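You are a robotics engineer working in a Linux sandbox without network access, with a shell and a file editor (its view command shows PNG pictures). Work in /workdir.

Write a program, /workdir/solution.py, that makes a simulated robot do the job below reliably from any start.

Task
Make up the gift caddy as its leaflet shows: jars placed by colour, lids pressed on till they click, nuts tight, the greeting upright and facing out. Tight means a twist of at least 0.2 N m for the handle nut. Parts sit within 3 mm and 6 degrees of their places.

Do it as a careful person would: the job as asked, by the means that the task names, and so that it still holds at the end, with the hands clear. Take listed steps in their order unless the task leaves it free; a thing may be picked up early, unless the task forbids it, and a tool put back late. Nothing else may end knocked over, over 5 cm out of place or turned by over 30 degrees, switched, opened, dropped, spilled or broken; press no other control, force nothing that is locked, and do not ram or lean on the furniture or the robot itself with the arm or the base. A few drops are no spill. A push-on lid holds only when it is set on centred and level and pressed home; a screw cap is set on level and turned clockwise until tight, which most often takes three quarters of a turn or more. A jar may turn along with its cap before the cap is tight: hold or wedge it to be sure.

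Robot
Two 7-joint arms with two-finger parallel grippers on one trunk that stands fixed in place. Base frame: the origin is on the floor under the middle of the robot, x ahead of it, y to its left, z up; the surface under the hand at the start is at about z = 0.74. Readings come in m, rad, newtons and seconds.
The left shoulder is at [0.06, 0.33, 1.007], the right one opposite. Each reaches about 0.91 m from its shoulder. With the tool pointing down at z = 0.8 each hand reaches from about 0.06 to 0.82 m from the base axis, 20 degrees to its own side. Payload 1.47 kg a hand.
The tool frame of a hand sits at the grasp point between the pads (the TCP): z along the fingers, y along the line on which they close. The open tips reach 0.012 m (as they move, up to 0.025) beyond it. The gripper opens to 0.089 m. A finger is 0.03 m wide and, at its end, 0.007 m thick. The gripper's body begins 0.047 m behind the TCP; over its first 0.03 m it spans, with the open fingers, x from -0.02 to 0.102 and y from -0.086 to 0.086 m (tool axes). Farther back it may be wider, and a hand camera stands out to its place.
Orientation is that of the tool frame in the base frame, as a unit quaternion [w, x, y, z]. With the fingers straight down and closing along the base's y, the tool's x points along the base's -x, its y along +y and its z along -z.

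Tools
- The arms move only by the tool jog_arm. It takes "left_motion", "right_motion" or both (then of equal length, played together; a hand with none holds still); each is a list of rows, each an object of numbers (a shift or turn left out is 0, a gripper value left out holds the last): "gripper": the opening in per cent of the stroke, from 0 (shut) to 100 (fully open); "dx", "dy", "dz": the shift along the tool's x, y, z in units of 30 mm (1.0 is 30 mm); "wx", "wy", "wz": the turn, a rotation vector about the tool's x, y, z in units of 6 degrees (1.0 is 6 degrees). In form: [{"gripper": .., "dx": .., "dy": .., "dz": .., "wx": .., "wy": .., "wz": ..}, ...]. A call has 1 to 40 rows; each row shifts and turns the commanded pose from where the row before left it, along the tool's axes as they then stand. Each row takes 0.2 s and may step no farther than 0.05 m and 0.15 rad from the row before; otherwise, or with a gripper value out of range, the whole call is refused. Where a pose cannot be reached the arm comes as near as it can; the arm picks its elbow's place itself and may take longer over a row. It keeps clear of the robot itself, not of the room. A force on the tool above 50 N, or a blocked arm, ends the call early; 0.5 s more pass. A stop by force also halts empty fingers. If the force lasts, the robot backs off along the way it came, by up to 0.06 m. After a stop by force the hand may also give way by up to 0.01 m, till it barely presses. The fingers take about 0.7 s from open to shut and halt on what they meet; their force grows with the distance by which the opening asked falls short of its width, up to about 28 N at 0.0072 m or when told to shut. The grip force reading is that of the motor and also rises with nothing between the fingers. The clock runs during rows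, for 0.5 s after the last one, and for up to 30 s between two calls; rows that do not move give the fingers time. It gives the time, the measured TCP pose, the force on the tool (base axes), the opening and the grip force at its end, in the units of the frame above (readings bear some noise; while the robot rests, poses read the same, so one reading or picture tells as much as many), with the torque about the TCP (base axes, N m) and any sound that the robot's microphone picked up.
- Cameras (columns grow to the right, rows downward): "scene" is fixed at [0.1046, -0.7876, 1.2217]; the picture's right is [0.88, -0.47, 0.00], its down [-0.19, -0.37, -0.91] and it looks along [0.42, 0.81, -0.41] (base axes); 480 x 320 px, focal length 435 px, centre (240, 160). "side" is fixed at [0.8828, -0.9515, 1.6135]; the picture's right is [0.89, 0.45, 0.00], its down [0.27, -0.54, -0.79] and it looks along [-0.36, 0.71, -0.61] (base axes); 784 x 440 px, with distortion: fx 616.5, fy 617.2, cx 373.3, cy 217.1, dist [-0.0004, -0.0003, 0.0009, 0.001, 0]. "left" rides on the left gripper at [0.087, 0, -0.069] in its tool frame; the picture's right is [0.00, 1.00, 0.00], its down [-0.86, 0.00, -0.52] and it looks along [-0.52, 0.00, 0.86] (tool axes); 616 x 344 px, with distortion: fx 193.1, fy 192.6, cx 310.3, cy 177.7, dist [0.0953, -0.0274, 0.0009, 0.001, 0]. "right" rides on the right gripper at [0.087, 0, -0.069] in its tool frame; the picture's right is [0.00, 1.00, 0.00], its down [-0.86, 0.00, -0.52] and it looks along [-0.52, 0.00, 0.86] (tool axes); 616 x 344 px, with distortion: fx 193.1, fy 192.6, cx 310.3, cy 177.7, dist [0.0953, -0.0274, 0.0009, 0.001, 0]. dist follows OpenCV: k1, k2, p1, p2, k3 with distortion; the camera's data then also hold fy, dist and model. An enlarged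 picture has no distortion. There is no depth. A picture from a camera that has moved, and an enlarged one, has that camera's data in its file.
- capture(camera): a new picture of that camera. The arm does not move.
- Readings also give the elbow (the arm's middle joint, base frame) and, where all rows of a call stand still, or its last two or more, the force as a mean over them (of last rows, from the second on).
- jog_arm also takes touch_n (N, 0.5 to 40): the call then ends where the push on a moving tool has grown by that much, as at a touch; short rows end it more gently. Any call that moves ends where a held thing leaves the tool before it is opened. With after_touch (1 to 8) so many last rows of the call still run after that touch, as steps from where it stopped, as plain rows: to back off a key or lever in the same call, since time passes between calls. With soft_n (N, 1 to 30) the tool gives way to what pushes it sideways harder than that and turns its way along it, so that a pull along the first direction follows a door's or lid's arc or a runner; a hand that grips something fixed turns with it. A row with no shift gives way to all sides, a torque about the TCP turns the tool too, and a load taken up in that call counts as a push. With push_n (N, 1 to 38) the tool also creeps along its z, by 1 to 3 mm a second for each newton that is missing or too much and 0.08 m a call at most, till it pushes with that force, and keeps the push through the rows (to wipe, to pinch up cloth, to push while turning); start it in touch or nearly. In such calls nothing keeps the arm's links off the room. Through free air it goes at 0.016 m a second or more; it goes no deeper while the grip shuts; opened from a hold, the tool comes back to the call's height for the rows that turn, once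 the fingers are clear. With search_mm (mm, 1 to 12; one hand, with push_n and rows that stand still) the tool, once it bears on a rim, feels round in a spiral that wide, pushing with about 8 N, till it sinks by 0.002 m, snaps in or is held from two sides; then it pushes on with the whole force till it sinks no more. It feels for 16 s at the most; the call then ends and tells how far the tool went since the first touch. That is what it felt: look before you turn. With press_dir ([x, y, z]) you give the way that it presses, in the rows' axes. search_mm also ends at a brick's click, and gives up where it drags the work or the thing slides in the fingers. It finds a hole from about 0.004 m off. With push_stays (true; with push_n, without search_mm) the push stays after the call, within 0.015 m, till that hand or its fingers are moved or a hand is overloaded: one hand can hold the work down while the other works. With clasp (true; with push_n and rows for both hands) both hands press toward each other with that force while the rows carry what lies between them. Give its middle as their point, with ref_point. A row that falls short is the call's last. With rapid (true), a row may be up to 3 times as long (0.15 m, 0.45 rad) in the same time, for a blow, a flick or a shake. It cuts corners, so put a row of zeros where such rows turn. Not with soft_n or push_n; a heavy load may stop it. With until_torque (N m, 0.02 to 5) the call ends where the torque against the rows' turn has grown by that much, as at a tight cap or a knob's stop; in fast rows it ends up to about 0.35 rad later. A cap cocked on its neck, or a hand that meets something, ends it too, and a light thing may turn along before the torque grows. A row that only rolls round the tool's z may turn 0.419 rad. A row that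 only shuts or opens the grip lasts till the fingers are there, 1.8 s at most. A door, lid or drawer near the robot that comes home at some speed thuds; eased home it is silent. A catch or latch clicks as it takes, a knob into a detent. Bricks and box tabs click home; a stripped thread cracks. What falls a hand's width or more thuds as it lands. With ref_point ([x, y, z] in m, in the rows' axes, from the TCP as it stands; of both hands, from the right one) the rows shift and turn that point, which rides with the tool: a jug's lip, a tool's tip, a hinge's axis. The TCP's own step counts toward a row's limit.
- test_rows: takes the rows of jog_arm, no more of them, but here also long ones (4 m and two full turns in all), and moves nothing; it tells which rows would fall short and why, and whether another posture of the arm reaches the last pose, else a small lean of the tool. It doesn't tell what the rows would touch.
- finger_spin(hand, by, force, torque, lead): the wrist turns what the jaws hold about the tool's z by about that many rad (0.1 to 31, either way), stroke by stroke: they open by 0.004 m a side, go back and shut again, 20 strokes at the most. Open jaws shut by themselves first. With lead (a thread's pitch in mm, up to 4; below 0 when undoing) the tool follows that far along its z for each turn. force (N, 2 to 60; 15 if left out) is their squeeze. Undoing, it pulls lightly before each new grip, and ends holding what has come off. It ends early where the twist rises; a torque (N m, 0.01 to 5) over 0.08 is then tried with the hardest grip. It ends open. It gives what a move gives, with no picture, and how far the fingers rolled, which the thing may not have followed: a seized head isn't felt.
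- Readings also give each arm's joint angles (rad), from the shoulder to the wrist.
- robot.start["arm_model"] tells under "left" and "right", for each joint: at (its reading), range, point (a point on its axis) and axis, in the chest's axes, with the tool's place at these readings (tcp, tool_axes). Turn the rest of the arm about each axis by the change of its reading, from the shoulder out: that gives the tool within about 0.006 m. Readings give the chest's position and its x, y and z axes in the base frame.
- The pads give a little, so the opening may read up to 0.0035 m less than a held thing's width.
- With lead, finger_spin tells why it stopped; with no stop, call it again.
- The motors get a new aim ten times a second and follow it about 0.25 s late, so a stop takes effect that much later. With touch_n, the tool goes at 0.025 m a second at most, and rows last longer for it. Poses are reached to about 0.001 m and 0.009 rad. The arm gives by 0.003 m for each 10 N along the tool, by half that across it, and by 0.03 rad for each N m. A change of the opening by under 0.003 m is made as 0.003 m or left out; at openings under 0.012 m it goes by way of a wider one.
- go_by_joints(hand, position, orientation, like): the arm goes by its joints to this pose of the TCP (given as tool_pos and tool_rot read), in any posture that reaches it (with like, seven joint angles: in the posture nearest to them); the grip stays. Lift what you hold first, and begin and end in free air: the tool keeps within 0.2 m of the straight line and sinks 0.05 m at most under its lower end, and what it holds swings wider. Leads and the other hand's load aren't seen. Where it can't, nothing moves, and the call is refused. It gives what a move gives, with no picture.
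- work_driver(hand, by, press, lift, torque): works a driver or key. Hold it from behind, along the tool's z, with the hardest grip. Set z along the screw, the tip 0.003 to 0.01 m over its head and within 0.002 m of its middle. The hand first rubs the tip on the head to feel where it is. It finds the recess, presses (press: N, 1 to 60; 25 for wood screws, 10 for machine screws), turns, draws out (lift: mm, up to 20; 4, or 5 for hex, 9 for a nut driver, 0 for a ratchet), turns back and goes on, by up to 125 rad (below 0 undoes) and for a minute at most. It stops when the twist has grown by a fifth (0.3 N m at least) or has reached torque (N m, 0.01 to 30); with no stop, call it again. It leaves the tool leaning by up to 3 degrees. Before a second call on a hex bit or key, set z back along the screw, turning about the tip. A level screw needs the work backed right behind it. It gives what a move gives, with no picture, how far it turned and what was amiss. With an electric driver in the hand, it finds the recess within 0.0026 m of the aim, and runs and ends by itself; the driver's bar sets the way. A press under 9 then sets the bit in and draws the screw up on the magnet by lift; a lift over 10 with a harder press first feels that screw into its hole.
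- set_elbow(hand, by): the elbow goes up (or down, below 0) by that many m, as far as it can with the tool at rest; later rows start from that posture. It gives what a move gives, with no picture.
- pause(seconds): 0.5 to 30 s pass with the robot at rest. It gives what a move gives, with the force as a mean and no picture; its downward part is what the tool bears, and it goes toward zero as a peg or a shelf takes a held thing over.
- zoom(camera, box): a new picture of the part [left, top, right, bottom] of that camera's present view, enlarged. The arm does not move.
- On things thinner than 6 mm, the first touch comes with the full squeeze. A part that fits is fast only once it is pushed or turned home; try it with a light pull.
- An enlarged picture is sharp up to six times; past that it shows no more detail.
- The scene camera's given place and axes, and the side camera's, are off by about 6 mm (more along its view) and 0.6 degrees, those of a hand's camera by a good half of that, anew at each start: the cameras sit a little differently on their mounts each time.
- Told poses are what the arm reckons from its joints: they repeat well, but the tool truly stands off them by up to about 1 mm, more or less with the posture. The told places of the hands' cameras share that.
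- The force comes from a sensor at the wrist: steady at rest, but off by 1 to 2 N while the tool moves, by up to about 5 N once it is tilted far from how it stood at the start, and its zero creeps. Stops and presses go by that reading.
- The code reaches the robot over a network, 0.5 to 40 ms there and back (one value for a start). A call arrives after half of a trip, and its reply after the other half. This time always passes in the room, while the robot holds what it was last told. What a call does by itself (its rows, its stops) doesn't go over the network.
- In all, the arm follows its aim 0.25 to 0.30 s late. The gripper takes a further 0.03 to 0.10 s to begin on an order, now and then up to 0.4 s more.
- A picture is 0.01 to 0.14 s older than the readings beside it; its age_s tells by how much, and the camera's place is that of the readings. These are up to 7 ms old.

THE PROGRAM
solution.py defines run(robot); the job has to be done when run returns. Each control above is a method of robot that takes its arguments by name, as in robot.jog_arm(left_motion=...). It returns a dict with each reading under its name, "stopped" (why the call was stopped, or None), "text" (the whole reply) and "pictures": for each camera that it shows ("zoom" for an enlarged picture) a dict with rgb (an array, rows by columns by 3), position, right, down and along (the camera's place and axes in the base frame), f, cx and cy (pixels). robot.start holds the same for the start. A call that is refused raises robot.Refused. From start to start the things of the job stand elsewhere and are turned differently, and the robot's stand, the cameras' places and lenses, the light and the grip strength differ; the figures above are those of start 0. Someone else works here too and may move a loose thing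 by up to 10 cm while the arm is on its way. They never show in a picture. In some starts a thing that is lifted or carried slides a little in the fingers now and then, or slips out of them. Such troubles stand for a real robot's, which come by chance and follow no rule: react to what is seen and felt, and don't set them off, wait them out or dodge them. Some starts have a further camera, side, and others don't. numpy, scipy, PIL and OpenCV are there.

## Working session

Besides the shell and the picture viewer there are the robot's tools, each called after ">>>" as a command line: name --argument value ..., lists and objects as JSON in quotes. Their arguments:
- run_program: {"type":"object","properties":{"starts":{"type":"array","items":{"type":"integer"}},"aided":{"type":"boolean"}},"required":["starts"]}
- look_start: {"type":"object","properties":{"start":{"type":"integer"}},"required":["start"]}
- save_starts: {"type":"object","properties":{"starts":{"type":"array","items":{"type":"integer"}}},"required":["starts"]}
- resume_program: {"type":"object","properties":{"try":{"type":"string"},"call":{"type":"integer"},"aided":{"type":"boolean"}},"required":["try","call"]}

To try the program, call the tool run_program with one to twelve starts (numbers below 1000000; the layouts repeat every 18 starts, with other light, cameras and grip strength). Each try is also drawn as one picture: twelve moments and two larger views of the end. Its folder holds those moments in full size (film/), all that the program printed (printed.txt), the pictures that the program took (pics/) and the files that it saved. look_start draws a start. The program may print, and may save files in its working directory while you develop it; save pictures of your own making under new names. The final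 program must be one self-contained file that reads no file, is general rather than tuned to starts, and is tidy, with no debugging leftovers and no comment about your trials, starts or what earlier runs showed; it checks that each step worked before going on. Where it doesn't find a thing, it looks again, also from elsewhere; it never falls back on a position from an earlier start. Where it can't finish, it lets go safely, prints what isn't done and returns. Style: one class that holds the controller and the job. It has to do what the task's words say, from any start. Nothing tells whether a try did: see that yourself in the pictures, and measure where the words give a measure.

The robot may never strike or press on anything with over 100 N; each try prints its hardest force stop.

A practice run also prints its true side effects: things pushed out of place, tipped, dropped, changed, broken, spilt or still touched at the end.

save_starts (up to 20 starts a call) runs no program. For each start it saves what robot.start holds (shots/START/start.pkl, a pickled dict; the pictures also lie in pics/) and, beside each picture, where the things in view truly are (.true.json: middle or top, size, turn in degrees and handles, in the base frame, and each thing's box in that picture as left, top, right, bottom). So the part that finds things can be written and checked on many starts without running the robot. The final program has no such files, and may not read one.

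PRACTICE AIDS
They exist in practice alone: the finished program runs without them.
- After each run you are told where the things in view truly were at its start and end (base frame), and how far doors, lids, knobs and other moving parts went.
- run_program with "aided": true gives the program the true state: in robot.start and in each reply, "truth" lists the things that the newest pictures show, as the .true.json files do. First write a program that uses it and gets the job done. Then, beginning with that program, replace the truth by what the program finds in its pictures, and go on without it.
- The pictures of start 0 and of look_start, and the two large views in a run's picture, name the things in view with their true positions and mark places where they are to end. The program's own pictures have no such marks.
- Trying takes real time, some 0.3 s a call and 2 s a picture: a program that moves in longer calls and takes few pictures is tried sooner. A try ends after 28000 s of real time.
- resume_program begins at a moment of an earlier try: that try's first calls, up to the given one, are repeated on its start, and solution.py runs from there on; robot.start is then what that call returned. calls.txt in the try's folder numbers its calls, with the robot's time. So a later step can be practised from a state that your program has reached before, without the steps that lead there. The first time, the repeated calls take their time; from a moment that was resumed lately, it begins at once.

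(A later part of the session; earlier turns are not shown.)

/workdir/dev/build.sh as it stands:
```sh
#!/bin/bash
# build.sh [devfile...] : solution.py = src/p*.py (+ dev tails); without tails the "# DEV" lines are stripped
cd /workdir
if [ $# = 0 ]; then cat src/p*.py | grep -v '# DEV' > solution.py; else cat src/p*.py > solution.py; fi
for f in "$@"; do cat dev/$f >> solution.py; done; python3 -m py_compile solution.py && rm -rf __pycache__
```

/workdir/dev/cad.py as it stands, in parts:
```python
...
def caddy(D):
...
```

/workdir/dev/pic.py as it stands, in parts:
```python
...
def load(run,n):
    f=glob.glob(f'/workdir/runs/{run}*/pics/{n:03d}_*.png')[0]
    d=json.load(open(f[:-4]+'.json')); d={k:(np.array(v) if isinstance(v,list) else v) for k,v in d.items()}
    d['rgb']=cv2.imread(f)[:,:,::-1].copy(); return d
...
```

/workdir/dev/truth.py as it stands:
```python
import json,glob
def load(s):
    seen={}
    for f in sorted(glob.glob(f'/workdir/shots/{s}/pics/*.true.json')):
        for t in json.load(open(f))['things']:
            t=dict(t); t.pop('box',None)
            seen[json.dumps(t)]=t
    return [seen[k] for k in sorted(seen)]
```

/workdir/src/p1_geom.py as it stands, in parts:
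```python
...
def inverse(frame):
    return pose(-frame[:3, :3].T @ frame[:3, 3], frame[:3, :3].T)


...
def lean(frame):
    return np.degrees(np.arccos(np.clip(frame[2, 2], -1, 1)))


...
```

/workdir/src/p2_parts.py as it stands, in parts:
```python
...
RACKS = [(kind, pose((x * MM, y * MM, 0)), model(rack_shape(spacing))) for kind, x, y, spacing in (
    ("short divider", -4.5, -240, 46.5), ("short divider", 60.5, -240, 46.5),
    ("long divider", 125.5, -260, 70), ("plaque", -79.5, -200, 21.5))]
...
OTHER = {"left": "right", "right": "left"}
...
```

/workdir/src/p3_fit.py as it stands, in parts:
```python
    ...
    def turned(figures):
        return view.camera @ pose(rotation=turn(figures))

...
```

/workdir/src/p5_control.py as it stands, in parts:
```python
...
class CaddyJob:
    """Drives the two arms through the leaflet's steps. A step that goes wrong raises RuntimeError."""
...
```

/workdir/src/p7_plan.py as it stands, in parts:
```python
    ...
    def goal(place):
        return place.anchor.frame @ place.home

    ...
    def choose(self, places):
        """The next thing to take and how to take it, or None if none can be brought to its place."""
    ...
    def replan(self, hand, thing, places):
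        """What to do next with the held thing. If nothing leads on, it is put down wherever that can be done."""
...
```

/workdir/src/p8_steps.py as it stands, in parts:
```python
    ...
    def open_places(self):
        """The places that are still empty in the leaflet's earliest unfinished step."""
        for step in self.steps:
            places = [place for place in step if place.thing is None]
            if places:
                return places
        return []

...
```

```bash
cd /workdir; cat src/p7_plan.py
```

```text
    # ------------------------------------------------------------ planning

    @staticmethod
    def goal(place):
        return place.anchor.frame @ place.home

    @remembered
    def stance(self, hand, thing, grasp, frame, slack):
        """The best way for the hand to have this grasp on the thing while it rests at this pose, or None."""
        chain, obstacles = self.chains[hand], self.obstacles(thing)
        fingers = hand_at(max(grasp.width + slack, 0.0125))
        offers = []
        for turned in symmetries(thing.kind):
            tool = frame @ turned @ grasp.frame
            if tool[2, 2] > -0.5:
                continue
            wrist, reach = carry(tool, (0, 0, -0.247)), stretch(chain, tool)
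            roll = np.arccos(np.clip(unit((wrist - chain.points[0])[:2]) @ unit(tool[:2, 0]), -1, 1))
            beyond_middle = max(-SIDE[hand] * (point[1] - self.board.frame[1, 3]) for point in (wrist, tool[:3, 3]))
            if reach < FULL_STRETCH and beyond_middle < 0.2:
                cost = (roll / 2) ** 4 + 3 * abs(tool[2, 1]) + max(reach - 0.62, 0) * 40 + max(beyond_middle - 0.1, 0) * 10
                offers.append((cost, turned, tool))
        best = None
        for cost, turned, tool in sorted(offers, key=lambda offer: offer[0]):
            if best and cost >= best.cost:
                break
            if gap(fingers, tool, self.supports(), 0.002) < 0.0007:
                continue
            room = gap(fingers, tool, obstacles, 0.009)
            cost += (0.009 - room) * 300
            if room >= 0.002 and not (best and cost >= best.cost) \
                    and self.can_leave(hand, tool, fingers, (thing.model, inverse(grasp.frame)), obstacles):
                best = Record(hand=hand, grasp=grasp, turned=turned, slack=slack, cost=cost)
        return best

    def can_leave(self, hand, tool, fingers, load, obstacles):
        """Whether the arm reaches this pose and can rise from it, both empty and with its load."""
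        empty = self.way_out(hand, tool, fingers)
        loaded = self.ladder(hand, tool, SAFE_Z - lowest([(fingers, pose()), load], tool))
        if empty is None or loaded is None or not all(self.can_roll(hand, frame) for frame in (tool, empty[-1], loaded[-1])):
            return False
        drawn_in = [frame for frame in loaded if np.linalg.norm((frame - tool)[:2, 3]) > MM]
        return all(gap(fingers, frame, [*obstacles, (load[0], tool @ load[1])], 0.002) >= 0.002 for frame in empty[1:]) \
            and all(gap(fingers, frame, obstacles, 0.002) >= 0.002 for frame in loaded[1:]) \
            and all(gap(load[0], frame @ load[1], obstacles, 0.004) >= 0.004 for frame in drawn_in)

    def can_roll(self, hand, frame):
        """Whether the arm reaches the pose with some roll of the wrist to spare."""
        angles = self.posture(hand, frame)
        return angles is not None and abs(angles[6]) < 2.55

    @remembered
    def free_spots(self, thing):
        """Level spots with room round them, in the board's frame, best first."""
        spots = np.array([(x, y, 0) for x in np.arange(-0.12, 0.13, 0.03) for y in np.arange(-0.33, 0.58, 0.03)])
        points = carry(self.board.frame, spots)
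        room = np.min([distance_to(other.shape, carry(inverse(frame), points + 0.01 * UP))
                       for other, frame in self.obstacles(thing)], 0)
        level = np.abs(beyond(self.board.frame, points).max(1)) > thing.model.half[0] + 0.015
        reach = np.linalg.norm(points[:, None] - [chain.points[0] for chain in self.chains.values()], axis=2)
        merit = np.minimum(room, thing.model.half[:2].max() + 0.07) - 0.1 * np.abs(reach.min(1) - 0.55) - 0.03 * reach.max(1)
        chosen = []
        for i in np.argsort(-merit):
            if level[i] and room[i] > thing.model.half[0] + 0.02 and all(np.linalg.norm(spots[i] - spot) > 0.08 for spot in chosen):
                chosen.append(spots[i] + UP * (support(self.board.frame, points[i]) - BOARD_TOP))
        return chosen[:8]

    def open_rests(self, thing, attitudes):
        """Places on the free spots for the thing in these attitudes: each as it is put down, and as it then lies."""
        model, others, places = thing.model, self.obstacles(thing), []
        for (attitude, settled), spot in product(attitudes, self.free_spots(thing)):
            home, lies = (pose(spot - carry(turned, model.middle) * (1, 1, 0) - UP * lowest([(model, pose())], turned)) @ turned
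                          for turned in (attitude, settled))
            outside = beyond(self.board.frame, carry(self.board.frame @ home, model.corners)).max(1)
            if gap(model, self.board.frame @ home, others) > 0.015 and outside.min() * outside.max() > 0:
                places.append(Record(anchor=self.board, home=home, lies=lies, entry=0.01))
        return places

    @remembered
    def rests(self, thing):
        """Places where the thing can be put down and taken anew, best first. A nut may be let tip onto its face."""
        if thing.kind in PLATES:
            return [Record(anchor=rack, home=spin(2, yaw), lies=spin(2, yaw), entry=0.008) for rack in self.racks
                    for yaw in ((0, 180) if thing.kind == "plaque" else (0,))
                    if rack.model.half[1] < thing.model.half[1] and gap(thing.model, rack.frame, self.obstacles(thing)) > 0]
        attitudes = [(spin(2, yaw), spin(2, yaw)) for yaw in ((0, 90) if thing.kind == "bar" else (0,))]
        for yaw in range(0, 360, 90):
            if thing.kind in JARS:
                attitudes.append((spin(2, yaw) @ spin(1, 90),) * 2)
            if thing.kind == "nut":
                attitudes.append((spin(2, yaw) @ spin(1, 45), pose()))
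        return self.open_rests(thing, attitudes)

    @remembered
    def meeting(self, giver, thing, grasp, second):
        """Where in the air the thing can pass from this grasp to the second one, by the other hand. None if it cannot."""
        hands = giver, OTHER[giver]
        fingers = hand_at(max(grasp.width + NARROW, 0.0125)), hand_at(second.width + WIDE)
        offers = []
        for turned in symmetries(thing.kind)[::3 if thing.kind in ROUND else 1]:
            tools = grasp.frame, turned @ second.frame
            if all(gap(fingers[i], tools[i] @ pose((0, 0, -back)), [(fingers[1 - i], tools[1 - i])], 0.008) >= 0.008
                   for i, back in ((1, 0), (1, 0.03), (0, 0.03))):
                apart = SIDE[giver] * unit(carry(tools[0], (0, 0, -0.2)) - carry(tools[1], (0, 0, -0.2)))
                abreast = spin(0, -90) @ inverse(aimed(apart)) @ pose(-thing.model.middle)
                for pitch, yaw in product(range(0, 360, 20), (0, -25, 25)):
                    frame = spin(2, yaw) @ spin(1, pitch) @ abreast
                    pointing = np.array([(frame @ tool)[:3, 2] for tool in tools])
                    if pointing[:, 2].max() < 0.15:
                        cameras = np.array([(frame @ tool)[:3, 0] for tool in tools])
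                        cost = pointing[:, 2].sum() + abs(yaw) / 100 - 0.3 * (cameras @ (0.7, 0, 0.7)).sum()
                        offers.append((cost, turned, frame, tools))
        wanting = skyline(self.obstacles(thing))
        spots = carry(self.board.frame, [(x, y, 0) for x in (-0.1, -0.03, 0.04) for y in np.arange(-0.25, 0.26, 0.05)])
        for cost, turned, frame, tools in sorted(offers, key=lambda offer: offer[0])[:24]:
            poses = [(hand, body, frame @ tool @ pose((0, 0, -back)))
                     for hand, body, tool in zip(hands, fingers, tools) for back in (0, APPROACH)]
            points = np.vstack([carry(frame, thing.model.hull), *(carry(tool, body.hull) for _, body, tool in poses)])
            raised = spots + UP * (wanting(points + spots[:, None])[:, None] + 0.012)
            for spot in raised[np.argsort(raised[:, 2] + 0.2 * np.abs(raised[:, 1]) + 0.2 * np.abs(raised[:, 0] - 0.47))[:9:2]]:
                ends = [(hand, pose(spot) @ tool) for hand, _, tool in poses]
                ends += [(hand, lifted(tool, max(SAFE_Z - lowest([(fingers[1], pose())], tool), 0))) for hand, tool in ends[1::2]]
                if all(stretch(self.chains[hand], tool) < 0.63 and self.can_roll(hand, tool) for hand, tool in ends):
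                    return Record(place=None, frame=pose(spot) @ frame, second=second, turned=turned, cost=3 + cost)
        return None

    @remembered
    def best_put(self, hand, thing, grasp, place, depth):
        """What to do with the held thing, so that it reaches its place after so many changes of grasp. None if it cannot."""
        if depth == 0:
            in_hand = inverse(grasp.frame)
            tilt, aside = 90 - abs(lean(in_hand) - 90), np.hypot(*carry(in_hand, thing.model.middle)[:2])
            fit = {"nut": tilt < 3.5 and aside < 2.2 * MM, "lid": tilt < 13}.get(thing.kind, True)
            stance = fit and self.stance(hand, thing, grasp, self.goal(place), NARROW)
            return Record(**vars(stance), place=place) if stance else None
        for rest in self.rests(thing):
            stance = self.stance(hand, thing, grasp, self.goal(rest), NARROW)
            if stance and stance.cost < 4 and self.best_pick(thing, rest.anchor.frame @ rest.lies, place, depth - 1):
                return Record(**vars(stance), place=rest)
        for second, put in self.best_grasps(OTHER[hand], thing, place, depth - 1):
            meeting = self.meeting(hand, thing, grasp, second)
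            if meeting:
                return Record(**{**vars(meeting), "cost": meeting.cost + second.cost + put.cost})
        return None

    @remembered
    def best_grasps(self, hand, thing, place, depth):
        """The grasps from which the hand can bring the thing to its place, each with its put, best first."""
        found = []
        for grasp in grasps(thing.kind):
            put = len(found) < (8 if depth else 24) and self.best_put(hand, thing, grasp, place, depth)
            if put:
                found.append((grasp, put))
        return sorted(found, key=lambda entry: entry[0].cost + entry[1].cost)

    @remembered
    def best_pick(self, thing, frame, place, depth):
        """How to take the thing from this pose, so that it reaches its place after so many changes of grasp, or None."""
        best, least, count = None, np.inf, 0
        for grasp, hand in product(grasps(thing.kind), HANDS):
            cost = grasp.cost + 0.7 * self.failures[thing.name, hand, id(grasp)]
            if cost >= least or (depth and count >= 4):
                continue
            pick = self.stance(hand, thing, grasp, frame, WIDE) or self.stance(hand, thing, grasp, frame, NARROW)
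            cost += pick.cost + (pick.slack == NARROW) if pick else np.inf
            put = cost < least and self.best_put(hand, thing, grasp, place, depth)
            if put:
                count += 1
                if cost + put.cost < least:
                    best, least = Record(**vars(pick), put=put, total=cost + put.cost), cost + put.cost
        return best

    def choose(self, places):
        """The next thing to take and how to take it, or None if none can be brought to its place."""
        self.plans = {}
        pairs = [(thing, place) for place in places for thing in self.things
                 if thing.kind == place.kind and thing.home is None and thing.frame is not None]
        pairs.sort(key=lambda pair: (not self.seated(*pair, 0.006), np.linalg.norm((pair[0].frame - self.caddy.frame)[:3, 3])))
        for depth, (thing, place) in product(range(3), pairs):
            pick = self.best_pick(thing, thing.frame, place, depth)
            if pick:
                return thing, pick
        return None

    def replan(self, hand, thing, places):
        """What to do next with the held thing. If nothing leads on, it is put down wherever that can be done."""
        self.plans = {}
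        for depth, place in product(range(3), places):
            put = place.kind == thing.kind and self.best_put(hand, thing, thing.grasp, place, depth)
            if put:
                return put
        return self.put_aside(hand, thing)

    def put_aside(self, hand, thing):
        """A put for the held thing on any rest, be it just as it hangs in the hand."""
        self.plans = {}
        hanging = [(spin(2, yaw) @ DOWN @ thing.in_hand,) * 2 for yaw in (180, 90, 270)]
        for rest in self.rests(thing) + self.open_rests(thing, hanging):
            stance = self.stance(hand, thing, thing.grasp, self.goal(rest), NARROW)
            if stance:
                return Record(**vars(stance), place=rest)
        raise RuntimeError(f"there is nowhere to put the {thing.kind}")

    def seated(self, thing, place, tolerance):
        """Whether the thing sits in its place, but for the pressing of a lid or the turning of a nut."""
        aside, height = misplacement(thing.kind, thing.frame, self.goal(place))
        return aside < tolerance and height < tolerance + {"lid": 2 * MM, "nut": place.entry}.get(thing.kind, 0.5 * MM)
```

```bash
cd /workdir; cat src/p8_steps.py src/p9_run.py; cat dev/tail.py dev/plan.py dev/off.py dev/log.sh; ls dev runs
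```

```text
    # ------------------------------------------------------------ the steps

    def rise(self, hand):
        """Leave the work gently, and go up above everything."""
        frame, bodies = self.aim[hand], self.bodies(hand)
        if lowest(bodies, frame) < SAFE_Z - 0.005:
            rungs = self.ladder(hand, frame, SAFE_Z - lowest(bodies, frame)) if self.held[hand] \
                else self.way_out(hand, frame, bodies[0][0])
            rungs = rungs or [frame, lifted(frame, 0.05)]
            self.move(hand, *self.through(hand, rungs[1:3], 0.007), *rungs[3:])

    def let_go(self, hand, width):
        self.held[hand] = None
        self.set_grip(hand, max(width + NARROW, 0.0125, self.opening(hand)))

    def grip(self, hand, thing, grasp):
        """Shut the fingers, and check that they have the thing between them."""
        self.set_grip(hand, 0)
        print("GRIP", hand, thing.name, round(self.opening(hand) * 1000, 1), show(self.tool(hand), self.aim[hand]))  # DEV
        if not max(grasp.width - 0.005, MM) < self.opening(hand) < grasp.width + 0.003:
            self.set_grip(hand, grasp.width + NARROW)
            raise RuntimeError(f"the fingers missed the {thing.kind}")
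        self.held[hand], thing.grasp, thing.in_hand = thing, grasp, inverse(grasp.frame)

    def come_down(self, hand, thing, rungs):
        """Come down to a resting thing in two stages, with a look before each. rungs() gives the way up from it."""
        self.travel(hand, rungs()[-1], rungs()[:1])
        for level in (lowest([(thing.model, pose())], thing.frame) + 2 * thing.model.half[2] + 0.03, 0):
            if not self.confirm(thing, [self.picture_of(hand, thing, 0.015)]):
                raise RuntimeError(f"the {thing.kind} is not where it was")
            way = [rung for rung in rungs()[::-1]
                   if lowest(self.bodies(hand), rung) >= level and rung[2, 3] < self.aim[hand][2, 3] + MM]
            if way:
                self.creep(hand, *way)

    def fetch(self, thing, pick):
        """Take hold of the thing as planned."""
        hand, grasp = pick.hand, pick.grasp

        def rungs():
            way = self.way_out(hand, thing.frame @ pick.turned @ grasp.frame, hand_at(self.opening(hand)))
            if way is None:
                raise RuntimeError(f"the {thing.kind} is out of reach")
            return way

        self.stand_by(hand, thing, pick.put)
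        self.set_grip(hand, grasp.width + pick.slack)
        self.come_down(hand, thing, rungs)
        self.grip(hand, thing, grasp)
        thing.frame, thing.put = thing.frame @ pick.turned, pick.put

    def stand_by(self, hand, thing, put):
        """Have the other hand watch the place where the thing is to be put."""
        if put.place is None:
            self.make_way(hand)
        else:
            tool = self.goal(put.place) @ put.turned @ put.grasp.frame
            self.park(OTHER[hand], tool[:3, 3], tool[:3, 1])

    def hand_over(self, giver, thing, meeting):
        """Pass the thing to the other hand in the air."""
        taker, grasp, second = OTHER[giver], thing.grasp, meeting.second

        def target():
            return self.tool(giver) @ thing.in_hand @ meeting.turned @ second.frame

        self.set_grip(taker, second.width + WIDE)
        self.travel(giver, meeting.frame @ grasp.frame)
        self.travel(taker, target() @ pose((0, 0, -APPROACH)), [target()])
        points = carry(self.tool(giver) @ thing.in_hand, thing.model.hull)
        self.measure_load(giver, [self.picture(hand, points, 0.025) for hand in (giver, taker)])
        if gap(hand_at(self.opening(taker)), target(), [(hand_at(self.opening(giver)), self.tool(giver))]) < 0.004:
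            self.park(taker)
            return
        try:
            self.creep(taker, target() @ pose((0, 0, -APPROACH)), target(), step=0.005)
            self.held[giver] = None
            self.grip(taker, thing, second)
        except RuntimeError:
            self.held[giver] = thing if thing.frame is not None else None
            self.move(taker, self.aim[taker] @ pose((0, 0, -APPROACH)), step=0.01)
            self.park(taker)
            raise
        self.let_go(giver, grasp.width)
        self.move(giver, self.aim[giver] @ pose((0, 0, -APPROACH)), step=0.01, settle=0)
        self.park(giver)

    def lower(self, hand, goal, entry):
        """Slide the load down to the goal, slowly where it enters and where it lands. Returns whether it went in."""
        marks = [(entry - 0.003, 0.0015), (0.005, 0.004)] if entry > 0.012 else []
        poses = [self.aim[hand]]
        for height, step in marks + [(-0.005, 0.0015)]:
            poses += straight(poses[-1], lifted(goal, height), step)
        stopped = self.jog(hand, poses[1:], touch_n=4)
        print("LOWER", (stopped or "")[:18], show(self.tool(hand), goal), self.state[hand + "_wrist_force"])  # DEV
        return self.tool(hand)[2, 3] - goal[2, 3] < min(0.009, entry - 0.0012)

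    def insert(self, hand, thing, put):
        """Carry the held thing to its place or a rest, and set it in. Returns False if that has to be planned anew."""
        place, hover = put.place, put.place.entry + 0.012

        def target():
            return self.goal(place) @ put.turned @ inverse(thing.in_hand)

        def rungs(goal, height):
            way = self.ladder(hand, lifted(goal, hover), height)
            if way is None:
                raise RuntimeError(f"the place for the {thing.kind} is out of reach")
            return way

        self.stand_by(hand, thing, put)
        points = np.vstack([carry(frame, body.hull) for body, frame in self.bodies(hand, lifted(target(), hover))])
        self.travel(hand, rungs(target(), skyline(self.obstacles())(points))[-1], [target()])
        while self.sight(hand, thing, place):
            goal = pose(self.goal(place)[:3, :2] @ SEARCH[thing.bumps % len(SEARCH)] * MM) @ target()
            height = (self.aim[hand] - goal)[2, 3] - hover
            if height > 0.035:
                self.creep(hand, *rungs(goal, height)[::-1])
                continue
            shift = self.arrive(hand, lifted(goal, place.entry + 0.005))
            if self.lower(hand, shift @ goal, place.entry):
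                return True
            self.move(hand, lifted(self.aim[hand], (goal - self.aim[hand])[2, 3] + hover), step=0.004)
            thing.bumps += 1
            if thing.bumps % len(SEARCH) == 0:
                raise RuntimeError(f"the {thing.kind} does not go in")
        return False

    def deliver(self, hand, thing, put):
        """Set the held thing into its place or onto a rest, fasten it there, let go and check it."""
        place, final = put.place, put.place in self.open_places()
        thing.frame = self.tool(hand) @ thing.in_hand
        in_place = final and thing.tries % 3 < 2 and self.seated(thing, place, 0.002)
        if not in_place and not self.insert(hand, thing, put):
            return
        thing.tries += final
        if final and thing.kind == "nut":
            self.tighten(hand, thing, place)
        frame = self.goal(place) if final else place.anchor.frame @ place.lies
        offset = carry(self.tool(hand) @ thing.in_hand, thing.model.middle) - carry(frame, thing.model.middle)
        thing.frame, thing.studied = pose(offset * (1, 1, 0)) @ frame, final or place.lies is place.home or place.anchor in self.racks
        self.let_go(hand, thing.grasp.width)
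        if final and thing.kind == "lid":
            self.press(hand, thing)
        self.rise(hand)
        if final:
            self.accept(hand, thing, place)

    def accept(self, hand, thing, place):
        """Look at a thing that was set into its place, and count it as done if it sits well."""
        views = [self.picture_of(hand, self.caddy), self.picture_of(hand, thing)]
        self.track(self.caddy, views[:1], [])
        views.append(self.watch(hand, carry(thing.frame, thing.model.hull), self.caddy))
        if not self.confirm(thing, views, height=2):
            raise RuntimeError(f"the {thing.kind} is not where it was put")
        print("DONE", thing.name, (np.array(misplacement(thing.kind, thing.frame, self.goal(place))) * 1000).round(1), show(thing.frame, self.goal(place)))  # DEV
        if thing.kind in ("lid", "nut") or self.seated(thing, place, (1.6 + 0.4 * thing.tries) * MM):
            thing.home, place.thing = inverse(self.caddy.frame) @ thing.frame, thing
            if place in self.steps[2]:
                self.steps[3][self.steps[2].index(place)].anchor = thing

    def press(self, hand, lid):
        """Press on a lid with the shut finger tips, harder step by step, till it clicks.

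        Under the load the arm yields away from its shoulder, so each step steers against that.
        """
        top = pose(carry(lid.frame, (0, 0, 0.014 + tip_reach(0)))) @ spin(2, heading(self.aim[hand]) + 180) @ DOWN
        self.move(hand, lifted(self.aim[hand], 0.016), lifted(top, 0.008), step=0.007, settle=0)
        self.set_grip(hand, 0)
        inward = unit((self.chains[hand].points[0] - top[:3, 3]) * (1, 1, 0))
        idle, aim, clicked = np.array(self.state[hand + "_wrist_force"]), top, False
        force = np.zeros(3)
        while not clicked and force[2] < 38 and aim[2, 3] > top[2, 3] - 0.04:
            drift = ((self.tool(hand) - top)[:3, 3] - 0.0002 * force) * (1, 1, 0)
            aim = pose(0.001 * inward - 0.7 * drift - 0.004 * UP) @ aim
            stopped = self.jog(hand, self.through(hand, [aim], 0.003) + [aim])
            force, clicked = self.state[hand + "_wrist_force"] - idle, "snap" in self.state.get("heard", "")
            if stopped:
                break
        print("PRESS", stopped, show(aim, top), show(self.tool(hand), top), force.round(1), self.state.get("heard"))  # DEV
        self.move(hand, top, lifted(top, 0.008), step=0.004, settle=0)
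        if not clicked:
            raise RuntimeError("the lid did not click")

    def tighten(self, hand, nut, place):
        """Screw the nut down till it takes the torque."""
        self.held[hand], stopped = None, None
        for _ in range(5):
            stopped = self.call("finger_spin", hand=hand, by=31, force=20, torque=0.3, lead=1.0)
            self.lose_aim(hand)
            nut.frame = self.tool(hand) @ nut.in_hand
            print("SPIN", show(nut.frame, self.goal(place))[:16], stopped, self.state["fingers rolled"], self.opening(hand))  # DEV
            if stopped:
                break
        if "torque asked" not in (stopped or "") or misplacement("nut", nut.frame, self.goal(place))[1] > 0.004:
            raise RuntimeError("the nut did not come tight")

    def open_places(self):
        """The places that are still empty in the leaflet's earliest unfinished step."""
        for step in self.steps:
            places = [place for place in step if place.thing is None]
            if places:
                return places
        return []

    def advance(self, places):
        """Take the next thing, or bring the held one a leg nearer to its place."""
        for hand, thing in self.held.items():
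            if thing:
                put, thing.put = thing.put or self.replan(hand, thing, places), None
                print("LEG", self.state["clock"], hand, "handover" if put.place is None else "place" if put.place in places else "rest")  # DEV
                return self.hand_over(hand, thing, put) if put.place is None else self.deliver(hand, thing, put)
        chosen = self.choose(places)
        if chosen is None:
            raise RuntimeError("no part is in reach")
        thing, pick = chosen
        if not thing.studied and (lean(thing.frame) > 5 or abs(beyond(self.board.frame, thing.frame[:3, 3]).max()) < 0.025):
            return self.study(self.nearer_hand(thing.frame[:3, 3]), thing)
        print("PLAN", self.state["clock"], thing.name, pick.hand, round(lean(inverse(pick.grasp.frame))), round(pick.total, 1))  # DEV
        self.failures[thing.name, pick.hand, id(pick.grasp)] += 1
        return self.fetch(thing, pick)

    def study(self, hand, thing):
        """Measure a thing from several sides."""
        views = self.look_round(hand, carry(thing.frame, thing.model.middle), thing.model.half.max(), 0.24, (0.1, 0.5, 0.9))
        if not self.relocate(thing, views):
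            raise RuntimeError(f"the {thing.kind} is not where it was")
        thing.studied = True

    def free_hands(self):
        """Put down what is held, and bring both hands up."""
        for hand in HANDS:
            thing = self.held[hand]
            while self.held[hand]:
                self.deliver(hand, thing, self.put_aside(hand, thing))
            if lowest(self.bodies(hand), self.aim[hand]) < SAFE_Z - 0.005:
                self.set_grip(hand, max(self.opening(hand), 0.0125))
                self.rise(hand)

    def recover(self):
        """Get the hands free after a setback, and look at everything anew."""
        self.free_hands()
        self.find_caddy([self.overview("left", 0.15)], self.caddy.frame[:3, 3], 0.14)
        self.take_stock()

    def work(self):
        self.survey()
        setbacks, upset = 0, False
        while self.open_places():
            try:
                if upset:
                    self.recover()
                    upset = False
                checkpoint(self)  # DEV
                self.advance(self.open_places())
            except RuntimeError as trouble:
                print("Setback:", trouble)
                setbacks, upset = setbacks + 1, True
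                if setbacks > 2:
                    raise
        for hand in HANDS:
            self.park(hand)


def run(robot):
    CaddyJob(robot).work()


# ---- dev
import pickle, traceback, time, os
np.set_printoptions(suppress=True, linewidth=200)
def show(a, b):
    return str(np.r_[(a[:3, 3] - b[:3, 3]) * 1e3, np.degrees(turn_vector(a @ inverse(b)))].round(1).tolist()).replace(',', '')
def sounds(st):
    return [st['heard']] if st.get('heard') else []
VIEWS = []; LOG = []; TIMES = Counter(); CALLS = Counter()
_picture = CaddyJob.picture
def picture(self, hand, *a, **k):
    v = _picture(self, hand, *a, **k)
    VIEWS.append(dict(hand=hand, f=v.f, cx=v.centre[0] + .5, cy=v.centre[1] + .5, tool=v.tool, opening=self.opening(hand), mount=self.mount[hand], gains=v.gains, call=sum(CALLS.values()),
        world={t.name: t.frame for t in (self.board, self.caddy, self.leaflet, *self.things)},
        held=self.held[hand] and (self.held[hand].name, self.held[hand].in_hand)))
    print(f"[{len(VIEWS)}]", end=" ")
    return v
CaddyJob.picture = picture
class Timed:
    def __init__(s, r): s.r = r; s.start = r.start; s.Refused = r.Refused
    def __getattr__(s, n):
        def f(**k):
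            t = time.time()
            try:
                out = getattr(s.r, n)(**k)
                LOG.append((sum(CALLS.values()) + 1, n, {a: b for a, b in k.items() if 'motion' not in a}, {a: b for a, b in out.items() if a != 'pictures'}))
                for l in sounds(out): print('SOUND', sum(CALLS.values()) + 1, l[:200])
                return out
            finally: TIMES[n] += time.time() - t; CALLS[n] += 1
        return f
def checkpoint(j):
    n = sum(CALLS.values()); print('CK', n, end=' ')
    pickle.dump({**{k: v for k, v in vars(j).items() if k not in ('robot', 'state', 'stances', 'survey')}, 'start': {**j.robot.start, 'pictures': {h: j.robot.start['pictures'][h] for h in HANDS}}, 'calls': n}, open(f'ck_{n}.pkl', 'wb'))
def run(robot):
    robot = Timed(robot); t0 = time.time(); now = robot.start
    if now['clock'] > 5:
        ck = pickle.load(open('/workdir/dev/ck.pkl', 'rb')); robot.start = ck.pop('start'); CALLS['before'] = ck.pop('calls')
        j = CaddyJob(robot); vars(j).update(ck); j.state = now; j.survey = lambda: None
        for t in j.things: t.model = MODELS[t.kind]
        j.caddy.model = MODELS['caddy']
        for step, told in zip(j.steps, STEPS):
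            for pl, (k, h, e) in zip(step, told): pl.home, pl.entry = h, e * MM
    else:
        j = CaddyJob(robot)
    try:
        j.work()
    except Exception:
        print(traceback.format_exc()[-700:])
    pickle.dump(LOG, open('log.pkl', 'wb'))
    pickle.dump(VIEWS, open('views.pkl', 'wb'))
    print('END', j.state['clock'], round(time.time() - t0), {k: (CALLS[k], round(v)) for k, v in TIMES.items()})
    print('.' * 40 + '\n' + ' ' * 2500)
from off import *
M=pickle.load(open('mounts.pkl','rb')); W=pickle.load(open('world.pkl','rb')); L=pickle.load(open('leaf.pkl','rb'))
def job(s):
    j=CaddyJob(Record(start=pickle.load(open(f'/workdir/shots/{s}/start.pkl','rb'))))
    j.board.frame=b=M[s]['board']; j.caddy.frame=M[s]['leftcaddy']; j.leaflet.frame=L[s]
    j.racks=[Record(name=f'rack {i}',model=m,frame=b@f) for i,(_,f,m) in enumerate(RACKS)]
    j.things=[Record(name=f'{k} {i}',kind=k,model=MODELS[k],frame=f,home=None,views=[]) for i,(k,f) in enumerate(W[s]+[(k,b@f) for k,f,_ in RACKS])]
    return j
if __name__=='__main__':
  for s in map(int,sys.argv[1:]):
    j=job(s); t0=time.time(); out=f'{s}:'
    for step in STEPS:
        places=[Record(name=i,kind=k,anchor=j.caddy,home=h,entry=e*MM) for i,(k,h,e) in enumerate(step)]; out+=' | '+step[0][0][:3]
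        while places:
            try: thing,place,p=j.choose(places)
            except RuntimeError as e: out+=f' FAIL{[p.name for p in places]}'; break
            g=p.grasp; out+=f" {p.hand[0]}{g.tilt or ''}"+(f'({p.total:.0f})' if p.total>4 else '')
            thing.frame=j.goal(p.put.place)@p.put.turned@inverse(p.turned)
            if p.put.place is place: thing.home=inverse(j.caddy.frame)@thing.frame; places.remove(place)
            else: out+='>rest'+('L' if lean(thing.frame)>45 else '')
            if time.time()-t0>200: out+='SLOW'; break
    print(out,round(time.time()-t0),'s',flush=True)
import glob,pickle,sys,json,time
sys.path.insert(0,'/workdir/dev')
import truth as _t
open('/tmp/all.py','w').write(''.join(open(_f).read() for _f in sorted(glob.glob('/workdir/src/p*.py'))))
exec(compile(open('/tmp/all.py').read(),'/tmp/all.py','exec'))
def rundir(s): return [d for d in sorted(glob.glob(f'/workdir/runs/*_start{s}')) if d.split('/')[-1][:3] in('009','010','011')][-1]
def views(s,tags=None,hand=None,mounts=None):
    out=[]; D=pickle.load(open(rundir(s)+'/views.pkl','rb')); G={d['hand']:white_balance(d['rgb']) for d in D if d['tag']=='wide'}
    for d in D:
        if (tags and d['tag'] not in tags) or (hand and d['hand']!=hand): continue
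        v=make_view(d,d['hand'],d['tool'],mounts[d['hand']] if mounts else MOUNT,d['opening'],G[d['hand']]); v.tag=d['tag']; v.hand=d['hand']; out.append(v)
    return out
truth=_t.load
def draw(v,items,k=1,img=None):
    im=cv2.resize((v.rgb if img is None else img)[...,::-1].copy(),None,fx=k,fy=k,interpolation=cv2.INTER_CUBIC)
    for it in items:
        m,fr=it[:2]; col=it[2] if len(it)>2 else (255,255,0)
        p,_=visible_edges(m,fr,v,[])
        for q in (project(v,carry(inverse(v.camera)@fr,p))+.5)*k-.5: im[int(round(q[1])),int(round(q[0]))]=col
    return im
def sheet(ims,cols,name='a'):
    h=max(i.shape[0] for i in ims); w=max(i.shape[1] for i in ims); out=[]
    for i in ims:
        c=np.zeros((h,w,3),np.uint8); c[:i.shape[0],:i.shape[1]]=i if i.ndim==3 else i[...,None]; out.append(c)
    while len(out)%cols: out.append(out[0]*0)
    cv2.imwrite(f'/workdir/dev/{name}.png',np.vstack([np.hstack(out[i:i+cols]) for i in range(0,len(out),cols)]))
def label(im,t): cv2.putText(im,str(t),(4,14),0,.5,(255,255,0),1); return im

def true_caddy(s):
    t=[t for t in truth(s) if 'caddy' in t['name']][0]
    return pose(np.array(t['centre'])-[0,0,.073])@spin(2,t['yaw']+90)@pose((.0045,0,0))
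def err(a,b):
    d=inverse(b)@a; return np.r_[(a[:3,3]-b[:3,3])*1e3,np.degrees(turn_vector(d))].round(1)
np.set_printoptions(suppress=True,linewidth=200)
def runviews(run,s):
    d=glob.glob(f'/workdir/runs/{run}_start{s}')[0]; D=pickle.load(open(d+'/views.pkl','rb')); fs=sorted(glob.glob(d+'/pics/*_zoom.png'),key=lambda f:int(f.split('/')[-1].split('_')[0]))
    fs=fs[len(fs)-len(D):]; out=[None]
    for f,e in zip(fs,D):
        v=make_view({**e,'rgb':cv2.imread(f)[...,::-1].copy()},e['hand'],e['tool'],e['mount'],e['opening'],e['gains']); v.world=e['world']; v.held=e['held']; v.opening=e['opening']; v.call=e.get('call'); out.append(v)
    return out
def kind_of(n): return n if n in MODELS else n.rsplit(' ',1)[0]
def drawworld(v,k=1):
    it=[(MODELS[kind_of(n)],f) for n,f in v.world.items() if f is not None and not (v.held and v.held[0]==n)]
    if v.held: it.append((MODELS[kind_of(v.held[0])],v.tool@v.held[1],(0,255,0)))
    return draw(v,it,k)
#!/bin/bash
# log.sh run_dir_prefix : the printed text, compact
for d in /workdir/runs/$1*; do echo "== $d"; grep -v '^ *$' $d/printed.txt | sed 's/-0\.0\b/0/g; s/\b0\.0\b/0/g; s/stopped in //' | cut -c1-${W:-230}; done
dev:
a.png
b.png
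base.py
build.sh
c.png
cad.py
cad2.py
calib.py
cams006.pkl
ck.pkl
colours.py
dims.py
kin.py
leaf.pkl
log.sh
m_left.png
m_scene.png
m_side.png
mont.py
mounts.pkl
off.py
parts.py
pic.py
plan.py
t.py
t2.py
t_meet.py
t_survey.py
tail.py
truth.py
v.py
world.pkl

runs:
002_start0
003_start0
004_start0
005_start0
006_start0
007_start0
008_start0
009_start17
010_start0
010_start1
010_start2
010_start3
010_start4
010_start5
010_start6
010_start7
010_start8
010_start9
011_start10
011_start11
011_start12
011_start13
011_start14
011_start15
011_start16
012_start4
013_start4
014_start14
014_start3
014_start5
015_start0
015_start14
015_start3
015_start5
016_start3
017_start3
018_start3
019_start18
019_start19
019_start20
019_start21
019_start22
019_start23
019_start24
019_start25
019_start26
019_start27
019_start28
019_start29
020_start24
```

```bash
cd /workdir/dev; cat > plan.py <<'EOF'
from off import *
M=pickle.load(open('/workdir/dev/mounts.pkl','rb')); W=pickle.load(open('/workdir/dev/world.pkl','rb')); L=pickle.load(open('/workdir/dev/leaf.pkl','rb'))
def show(a,b): return ''
def job(s):
    j=CaddyJob(Record(start=pickle.load(open(f'/workdir/shots/{s}/start.pkl','rb'))))
    j.board.frame=b=M[s]['board']; j.caddy.frame=M[s]['leftcaddy']; j.leaflet.frame=L[s]
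    j.racks=[Record(name=f'rack {i}',model=m,frame=b@f) for i,(_,f,m) in enumerate(RACKS)]
    for k,f in W[s]+[(k,b@f) for k,f,_ in RACKS]:
        next(t for t in j.things if t.kind==k and t.frame is None).frame=f
    return j
def play(j,limit=400):
    t0=time.time(); out=''; last=None
    while j.open_places():
        places=j.open_places()
        if places[0].kind[-3:]!=last: out+=' | '+places[0].kind[-3:]; last=places[0].kind[-3:]
        t1=time.time(); c=j.choose(places)
        if c is None:
            out+=f' FAIL{[p.name for p in places]}({time.time()-t1:.0f}s)'
            for p in places:
                t=next(t for t in j.things if t.kind==p.kind and t.home is None); t.frame=j.goal(p); t.home=inverse(j.caddy.frame)@t.frame; p.thing=t
                if p in j.steps[2]: j.steps[3][j.steps[2].index(p)].anchor=t
            continue
        thing,p=c; hand=p.hand; tool=thing.frame@p.turned@p.grasp.frame
        out+=f" {hand[0]}{round(180-lean(tool)) or ''}"+(f'({p.total:.0f})' if p.total>4 else ''); put=p.put
        thing.grasp=p.grasp; thing.in_hand=inverse(p.grasp.frame); j.held[hand]=thing
        while put.place is None:
            j.held[hand]=None; hand=OTHER[hand]; j.held[hand]=thing; thing.grasp=put.second; thing.in_hand=inverse(put.second.frame); out+='>H'
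            put=j.replan(hand,thing,places)
        j.held[hand]=None
        if put.place in places:
            thing.frame=j.goal(put.place); thing.home=inverse(j.caddy.frame)@thing.frame; put.place.thing=thing
            if put.place in j.steps[2]: j.steps[3][j.steps[2].index(put.place)].anchor=thing
        else:
            thing.frame=put.place.anchor.frame@put.place.lies; out+='>rest'+('L' if lean(thing.frame)>45 else '')
        if time.time()-t1>4: out+=f'[{time.time()-t1:.0f}s]'
        if time.time()-t0>limit: out+='SLOW'; break
    return out+f' {time.time()-t0:.0f}s'
if __name__=='__main__':
  for s in map(int,sys.argv[1:]):
    print(s,play(job(s)),flush=True)
EOF
(timeout 560 python3 plan.py 0 1 2 3 4 5 6 7 8 > /tmp/p1.txt 2>&1 &) ; timeout 560 python3 plan.py 9 10 11 12 13 14 15 16 17 > /tmp/p2.txt 2>&1; sleep 5; cat /tmp/p1.txt /tmp/p2.txt
```

```text
0  | der r r r13 | jar l l l l l l15(7)>H[21s] | lid l l l l l l | bar r | nut r r10>rest l | que r12 29s
1  | der r36 r25 r25(9)>H[4s] | jar l l10 l l10 l l10(4) | lid l l l l l l22 | bar l | nut r>rest l r>rest l | que r12 15s
2  | der r r r13 | jar l l l l l l45(6)>rest[18s] l10 | lid l l l l l l | bar r | nut r r50(4)>rest l | que r12 26s
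3  | der r r r13 | jar l l l l l l10 | lid l l l l l l5>rest l | bar r | nut r r>rest l | que r12 12s
4  | der r r r13 | jar l l l l l l10 | lid l l l l l l | bar r29 | nut r r | que r12 7s
5  | der r r r13 | jar l l l l l l | lid l l l l l10 l20>rest l | bar l | nut r10>rest l r10>rest l | que r12 15s
6  | der r r r13 | jar l l l l l l(9)>H[19s] | lid l l l l l l | bar r | nut r r>rest l | que r12 26s
7  | der r r r13 | jar l l l l l l46(5)>rest[20s] l10 | lid l l l l l l | bar l | nut r r | que r12 27s
8  | der r r r13 | jar l l l l l l10 | lid l l l l l17 l20 | bar r | nut r r | que r12 7s
9  | der r r r13 | jar l l l l l15(8)>H[20s] l15(7)>H[17s] | lid l l l l l l20 | bar r | nut r r35 | que r12 44s
10  | der r r r13 | jar l l l l l l10 | lid l l l l l18 l | bar l | nut r r | que r12 7s
11  | der r r r13 | jar l l l l l l(7)>H[20s] | lid l l l l l l | bar r | nut r r33 | que r12 26s
12  | der r r r13 | jar l l l l l l35(5)>rest[26s] l10 | lid l l l l l l | bar r | nut r r>rest l | que r12 33s
13  | der r r r13 | jar l l l l l l10>restL[29s] l45>rest[22s] l10 | lid l l l l l l33 | bar r(4) | nut r r>rest l | que r12 59s
14  | der r r r13 | jar l l l l l l10 | lid l l l l l l | bar r | nut r r>rest l | que r12 8s
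15  | der r r r13 | jar l l l l l l59(4)>rest[19s] l | lid l l l l l10 l20>rest l | bar r | nut r20>rest r r10>rest r | que r12 33s
16  | der r r r13 | jar l l l l l l18(7)>H[19s] | lid l l l l l l | bar r | nut r r | que r12 25s
17  | der r r25 r25>rest r13 | jar l l l l10 l l10 | lid l l l l l l | bar l28 | nut r FAIL['place 1'](13s) | que l12 20s
```

```bash
cd /workdir; sed -i "s/'robot', 'state', 'stances', 'survey'/'robot', 'state', 'plans', 'survey'/" dev/tail.py; dev/build.sh tail.py
```

```text
(no output)
```

>>> run_program --starts '[0,1,2,4]'

```text
start 0: the program ran to its end; ended at 860 s after 430 calls; force stops 0; side effects: caddy jar1 is still touched; picture: runs/021_start0/film.png
truly, at the start (base frame, m): gift caddy middle [0.52, 0.02, 0.825], turned -90.0 degrees; long divider middle [0.62, -0.24, 0.77], turned -90.0 degrees; short divider middle [0.555, -0.22, 0.77], turned -90.0 degrees; short divider middle [0.49, -0.22, 0.77], turned -90.0 degrees; plain roll jar middle [0.538, 0.269, 0.782], turned -90.0 degrees; plain roll jar middle [0.733, 0.359, 0.765], turned -95.0 degrees; seaweed roll jar middle [0.623, 0.183, 0.782], turned -90.0 degrees; seaweed roll jar middle [0.538, 0.355, 0.782], turned -90.0 degrees; chilli roll jar middle [0.542, 0.195, 0.782], turned 23.0 degrees; chilli roll jar middle [0.64, 0.278, 0.782], turned -62.0 degrees; carrying bar middle [0.375, 0.02, 0.758], turned -90.0 degrees; greeting plaque middle [0.415, -0.18, 0.774], turned -90.0 degrees; handle nut middle [0.345, -0.208, 0.759], turned 56.0 degrees; handle nut middle [0.338, -0.298, 0.759], turned -81.0 degrees; jar lid middle [0.368, 0.269, 0.759], turned -90.0 degrees; jar lid middle [0.453, 0.355, 0.759], turned -90.0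 degrees
truly, at the end (base frame, m): gift caddy middle [0.492, -0.041, 0.825], turned -83.0 degrees; long divider middle [0.497, -0.04, 0.778], turned -83.0 degrees; short divider middle [0.493, -0.007, 0.778], turned -173.0 degrees; short divider middle [0.501, -0.074, 0.778], turned -173.0 degrees; plain roll jar middle [0.457, 0.024, 0.79], turned -41.0 degrees; plain roll jar middle [0.554, 0.111, 0.802], turned -91.0 degrees; seaweed roll jar middle [0.464, -0.044, 0.79], turned -111.0 degrees; seaweed roll jar middle [0.532, -0.036, 0.79], turned -132.0 degrees; chilli roll jar middle [0.472, -0.112, 0.79], turned 57.0 degrees; chilli roll jar middle [0.538, -0.104, 0.79], turned -33.0 degrees; carrying bar middle [0.369, 0.02, 0.758], turned -87.0 degrees; greeting plaque middle [0.415, -0.18, 0.774], turned -90.0 degrees; handle nut middle [0.345, -0.208, 0.759], turned 56.0 degrees; handle nut middle [0.338, -0.298, 0.759], turned -81.0 degrees; jar lid middle [0.368, 0.269, 0.759], turned -90.0 degrees; jar lid middle [0.453, 0.355, 0.759], turned -90.0 degrees

start 1: the program ran to its end; ended at 264 s after 130 calls; force stops 0; side effects: caddy long is still touched; picture: runs/021_start1/film.png
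truly, at the start (base frame, m): gift caddy middle [0.67, 0.17, 0.825], turned -90.0 degrees; long divider middle [0.77, -0.09, 0.77], turned -90.0 degrees; short divider middle [0.705, -0.07, 0.77], turned -90.0 degrees; short divider middle [0.64, -0.07, 0.77], turned -90.0 degrees; plain roll jar middle [0.688, 0.419, 0.782], turned -90.0 degrees; plain roll jar middle [0.769, 0.548, 0.782], turned 31.0 degrees; seaweed roll jar middle [0.773, 0.333, 0.782], turned -90.0 degrees; seaweed roll jar middle [0.688, 0.505, 0.782], turned -90.0 degrees; chilli roll jar middle [0.688, 0.333, 0.782], turned -90.0 degrees; chilli roll jar middle [0.773, 0.419, 0.782], turned -90.0 degrees; carrying bar middle [0.525, 0.17, 0.758], turned -90.0 degrees; greeting plaque middle [0.565, -0.03, 0.774], turned -90.0 degrees; handle nut middle [0.57, -0.134, 0.759], turned 165.0 degrees; handle nut middle [0.517, -0.164, 0.759], turned -29.0 degrees; jar lid middle [0.518, 0.419, 0.759], turned -90.0 degrees; jar lid middle [0.59, 0.525, 0.759], turned 158.0 degrees
truly, at the end (base frame, m): gift caddy middle [0.67, 0.17, 0.825], turned -90.0 degrees; long divider middle [0.544, 0.018, 0.833], turned -90.0 degrees; short divider middle [0.675, 0.205, 0.778], turned 180.0 degrees; short divider middle [0.675, 0.136, 0.778], turned 180.0 degrees; plain roll jar middle [0.688, 0.419, 0.782], turned -90.0 degrees; plain roll jar middle [0.769, 0.548, 0.782], turned 31.0 degrees; seaweed roll jar middle [0.773, 0.333, 0.782], turned -90.0 degrees; seaweed roll jar middle [0.688, 0.505, 0.782], turned -90.0 degrees; chilli roll jar middle [0.688, 0.333, 0.782], turned -90.0 degrees; chilli roll jar middle [0.773, 0.419, 0.782], turned -90.0 degrees; carrying bar middle [0.525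, 0.17, 0.758], turned -90.0 degrees; greeting plaque middle [0.565, -0.03, 0.774], turned -90.0 degrees; handle nut middle [0.57, -0.134, 0.759], turned 165.0 degrees; handle nut middle [0.517, -0.164, 0.759], turned -29.0 degrees; jar lid middle [0.518, 0.419, 0.759], turned -90.0 degrees; jar lid middle [0.59, 0.525, 0.759], turned 158.0 degrees

start 2: the program ran to its end; ended at 908 s after 484 calls; force stops 0; side effects: caddy lid5 is still touched; picture: runs/021_start2/film.png
truly, at the start (base frame, m): gift caddy middle [0.52, 0.12, 0.825], turned -90.0 degrees; long divider middle [0.62, -0.14, 0.77], turned -90.0 degrees; short divider middle [0.555, -0.12, 0.77], turned -90.0 degrees; short divider middle [0.49, -0.12, 0.77], turned -90.0 degrees; plain roll jar middle [0.541, 0.352, 0.782], turned -78.0 degrees; plain roll jar middle [0.605, 0.565, 0.765], turned 174.0 degrees; seaweed roll jar middle [0.623, 0.283, 0.782], turned -90.0 degrees; seaweed roll jar middle [0.538, 0.435, 0.782], turned 22.0 degrees; chilli roll jar middle [0.538, 0.283, 0.782], turned -90.0 degrees; chilli roll jar middle [0.623, 0.369, 0.782], turned -90.0 degrees; carrying bar middle [0.34, 0.103, 0.758], turned 80.0 degrees; greeting plaque middle [0.415, -0.08, 0.774], turned -90.0 degrees; handle nut middle [0.359, -0.094, 0.759], turned 5.0 degrees; handle nut middle [0.314, -0.177, 0.75], turned 28.0 degrees; jar lid middle [0.368, 0.369, 0.759], turned -90.0 degrees; jar lid middle [0.454, 0.497, 0.759], turned -126.0 degrees
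truly, at the end (base frame, m): gift caddy middle [0.49, 0.108, 0.825], turned -92.0 degrees; long divider middle [0.495, 0.108, 0.778], turned -92.0 degrees; short divider middle [0.496, 0.142, 0.778], turned 178.0 degrees; short divider middle [0.493, 0.074, 0.778], turned 178.0 degrees; plain roll jar middle [0.466, 0.179, 0.79], turned -39.0 degrees; plain roll jar middle [0.532, 0.174, 0.79], turned -17.0 degrees; seaweed roll jar middle [0.462, 0.109, 0.79], turned -142.0 degrees; seaweed roll jar middle [0.528, 0.103, 0.79], turned -29.0 degrees; chilli roll jar middle [0.459, 0.041, 0.79], turned -49.0 degrees; chilli roll jar middle [0.528, 0.039, 0.79], turned -72.0 degrees; carrying bar middle [0.34, 0.103, 0.758], turned 80.0 degrees; greeting plaque middle [0.415, -0.08, 0.774], turned -90.0 degrees; handle nut middle [0.359, -0.094, 0.759], turned 5.0 degrees; handle nut middle [0.314, -0.177, 0.75], turned 27.0 degrees; jar lid middle [0.368, 0.369, 0.759], turned -90.0 degrees; jar lid middle [0.454, 0.497, 0.759], turned -126.0 degrees

start 4: the program ran to its end; ended at 744 s after 421 calls; force stops 0; side effects: none; picture: runs/021_start4/film.png
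truly, at the start (base frame, m): gift caddy middle [0.52, 0.02, 0.825], turned -90.0 degrees; long divider middle [0.62, -0.24, 0.77], turned -90.0 degrees; short divider middle [0.555, -0.22, 0.77], turned -90.0 degrees; short divider middle [0.49, -0.22, 0.77], turned -90.0 degrees; plain roll jar middle [0.538, 0.269, 0.782], turned -90.0 degrees; plain roll jar middle [0.623, 0.355, 0.782], turned -90.0 degrees; seaweed roll jar middle [0.623, 0.183, 0.782], turned -90.0 degrees; seaweed roll jar middle [0.553, 0.345, 0.782], turned -173.0 degrees; chilli roll jar middle [0.538, 0.183, 0.782], turned -90.0 degrees; chilli roll jar middle [0.623, 0.269, 0.782], turned -90.0 degrees; carrying bar middle [0.313, -0.034, 0.752], turned -90.0 degrees; greeting plaque middle [0.415, -0.18, 0.774], turned -90.0 degrees; handle nut middle [0.368, -0.255, 0.759], turned 111.0 degrees; handle nut middle [0.345, -0.32, 0.759], turned 125.0 degrees; jar lid middle [0.368, 0.269, 0.759], turned -90.0 degrees; jar lid middle [0.453, 0.355, 0.759], turned -90.0 degrees
truly, at the end (base frame, m): gift caddy middle [0.521, 0.02, 0.825], turned -90.0 degrees; long divider middle [0.526, 0.02, 0.778], turned -90.0 degrees; short divider middle [0.526, 0.054, 0.778], turned 180.0 degrees; short divider middle [0.526, -0.014, 0.778], turned 180.0 degrees; plain roll jar middle [0.492, 0.087, 0.79], turned -66.0 degrees; plain roll jar middle [0.56, 0.089, 0.79], turned -127.0 degrees; seaweed roll jar middle [0.492, 0.02, 0.79], turned -137.0 degrees; seaweed roll jar middle [0.561, 0.02, 0.79], turned 141.0 degrees; chilli roll jar middle [0.492, -0.048, 0.79], turned -80.0 degrees; chilli roll jar middle [0.56, -0.049, 0.79], turned -62.0 degrees; carrying bar middle [0.313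, -0.034, 0.752], turned -90.0 degrees; greeting plaque middle [0.415, -0.18, 0.774], turned -90.0 degrees; handle nut middle [0.368, -0.255, 0.759], turned 111.0 degrees; handle nut middle [0.345, -0.32, 0.759], turned 125.0 degrees; jar lid middle [0.584, 0.22, 0.759], turned -90.0 degrees; jar lid middle [0.453, 0.355, 0.759], turned -90.0 degrees
```

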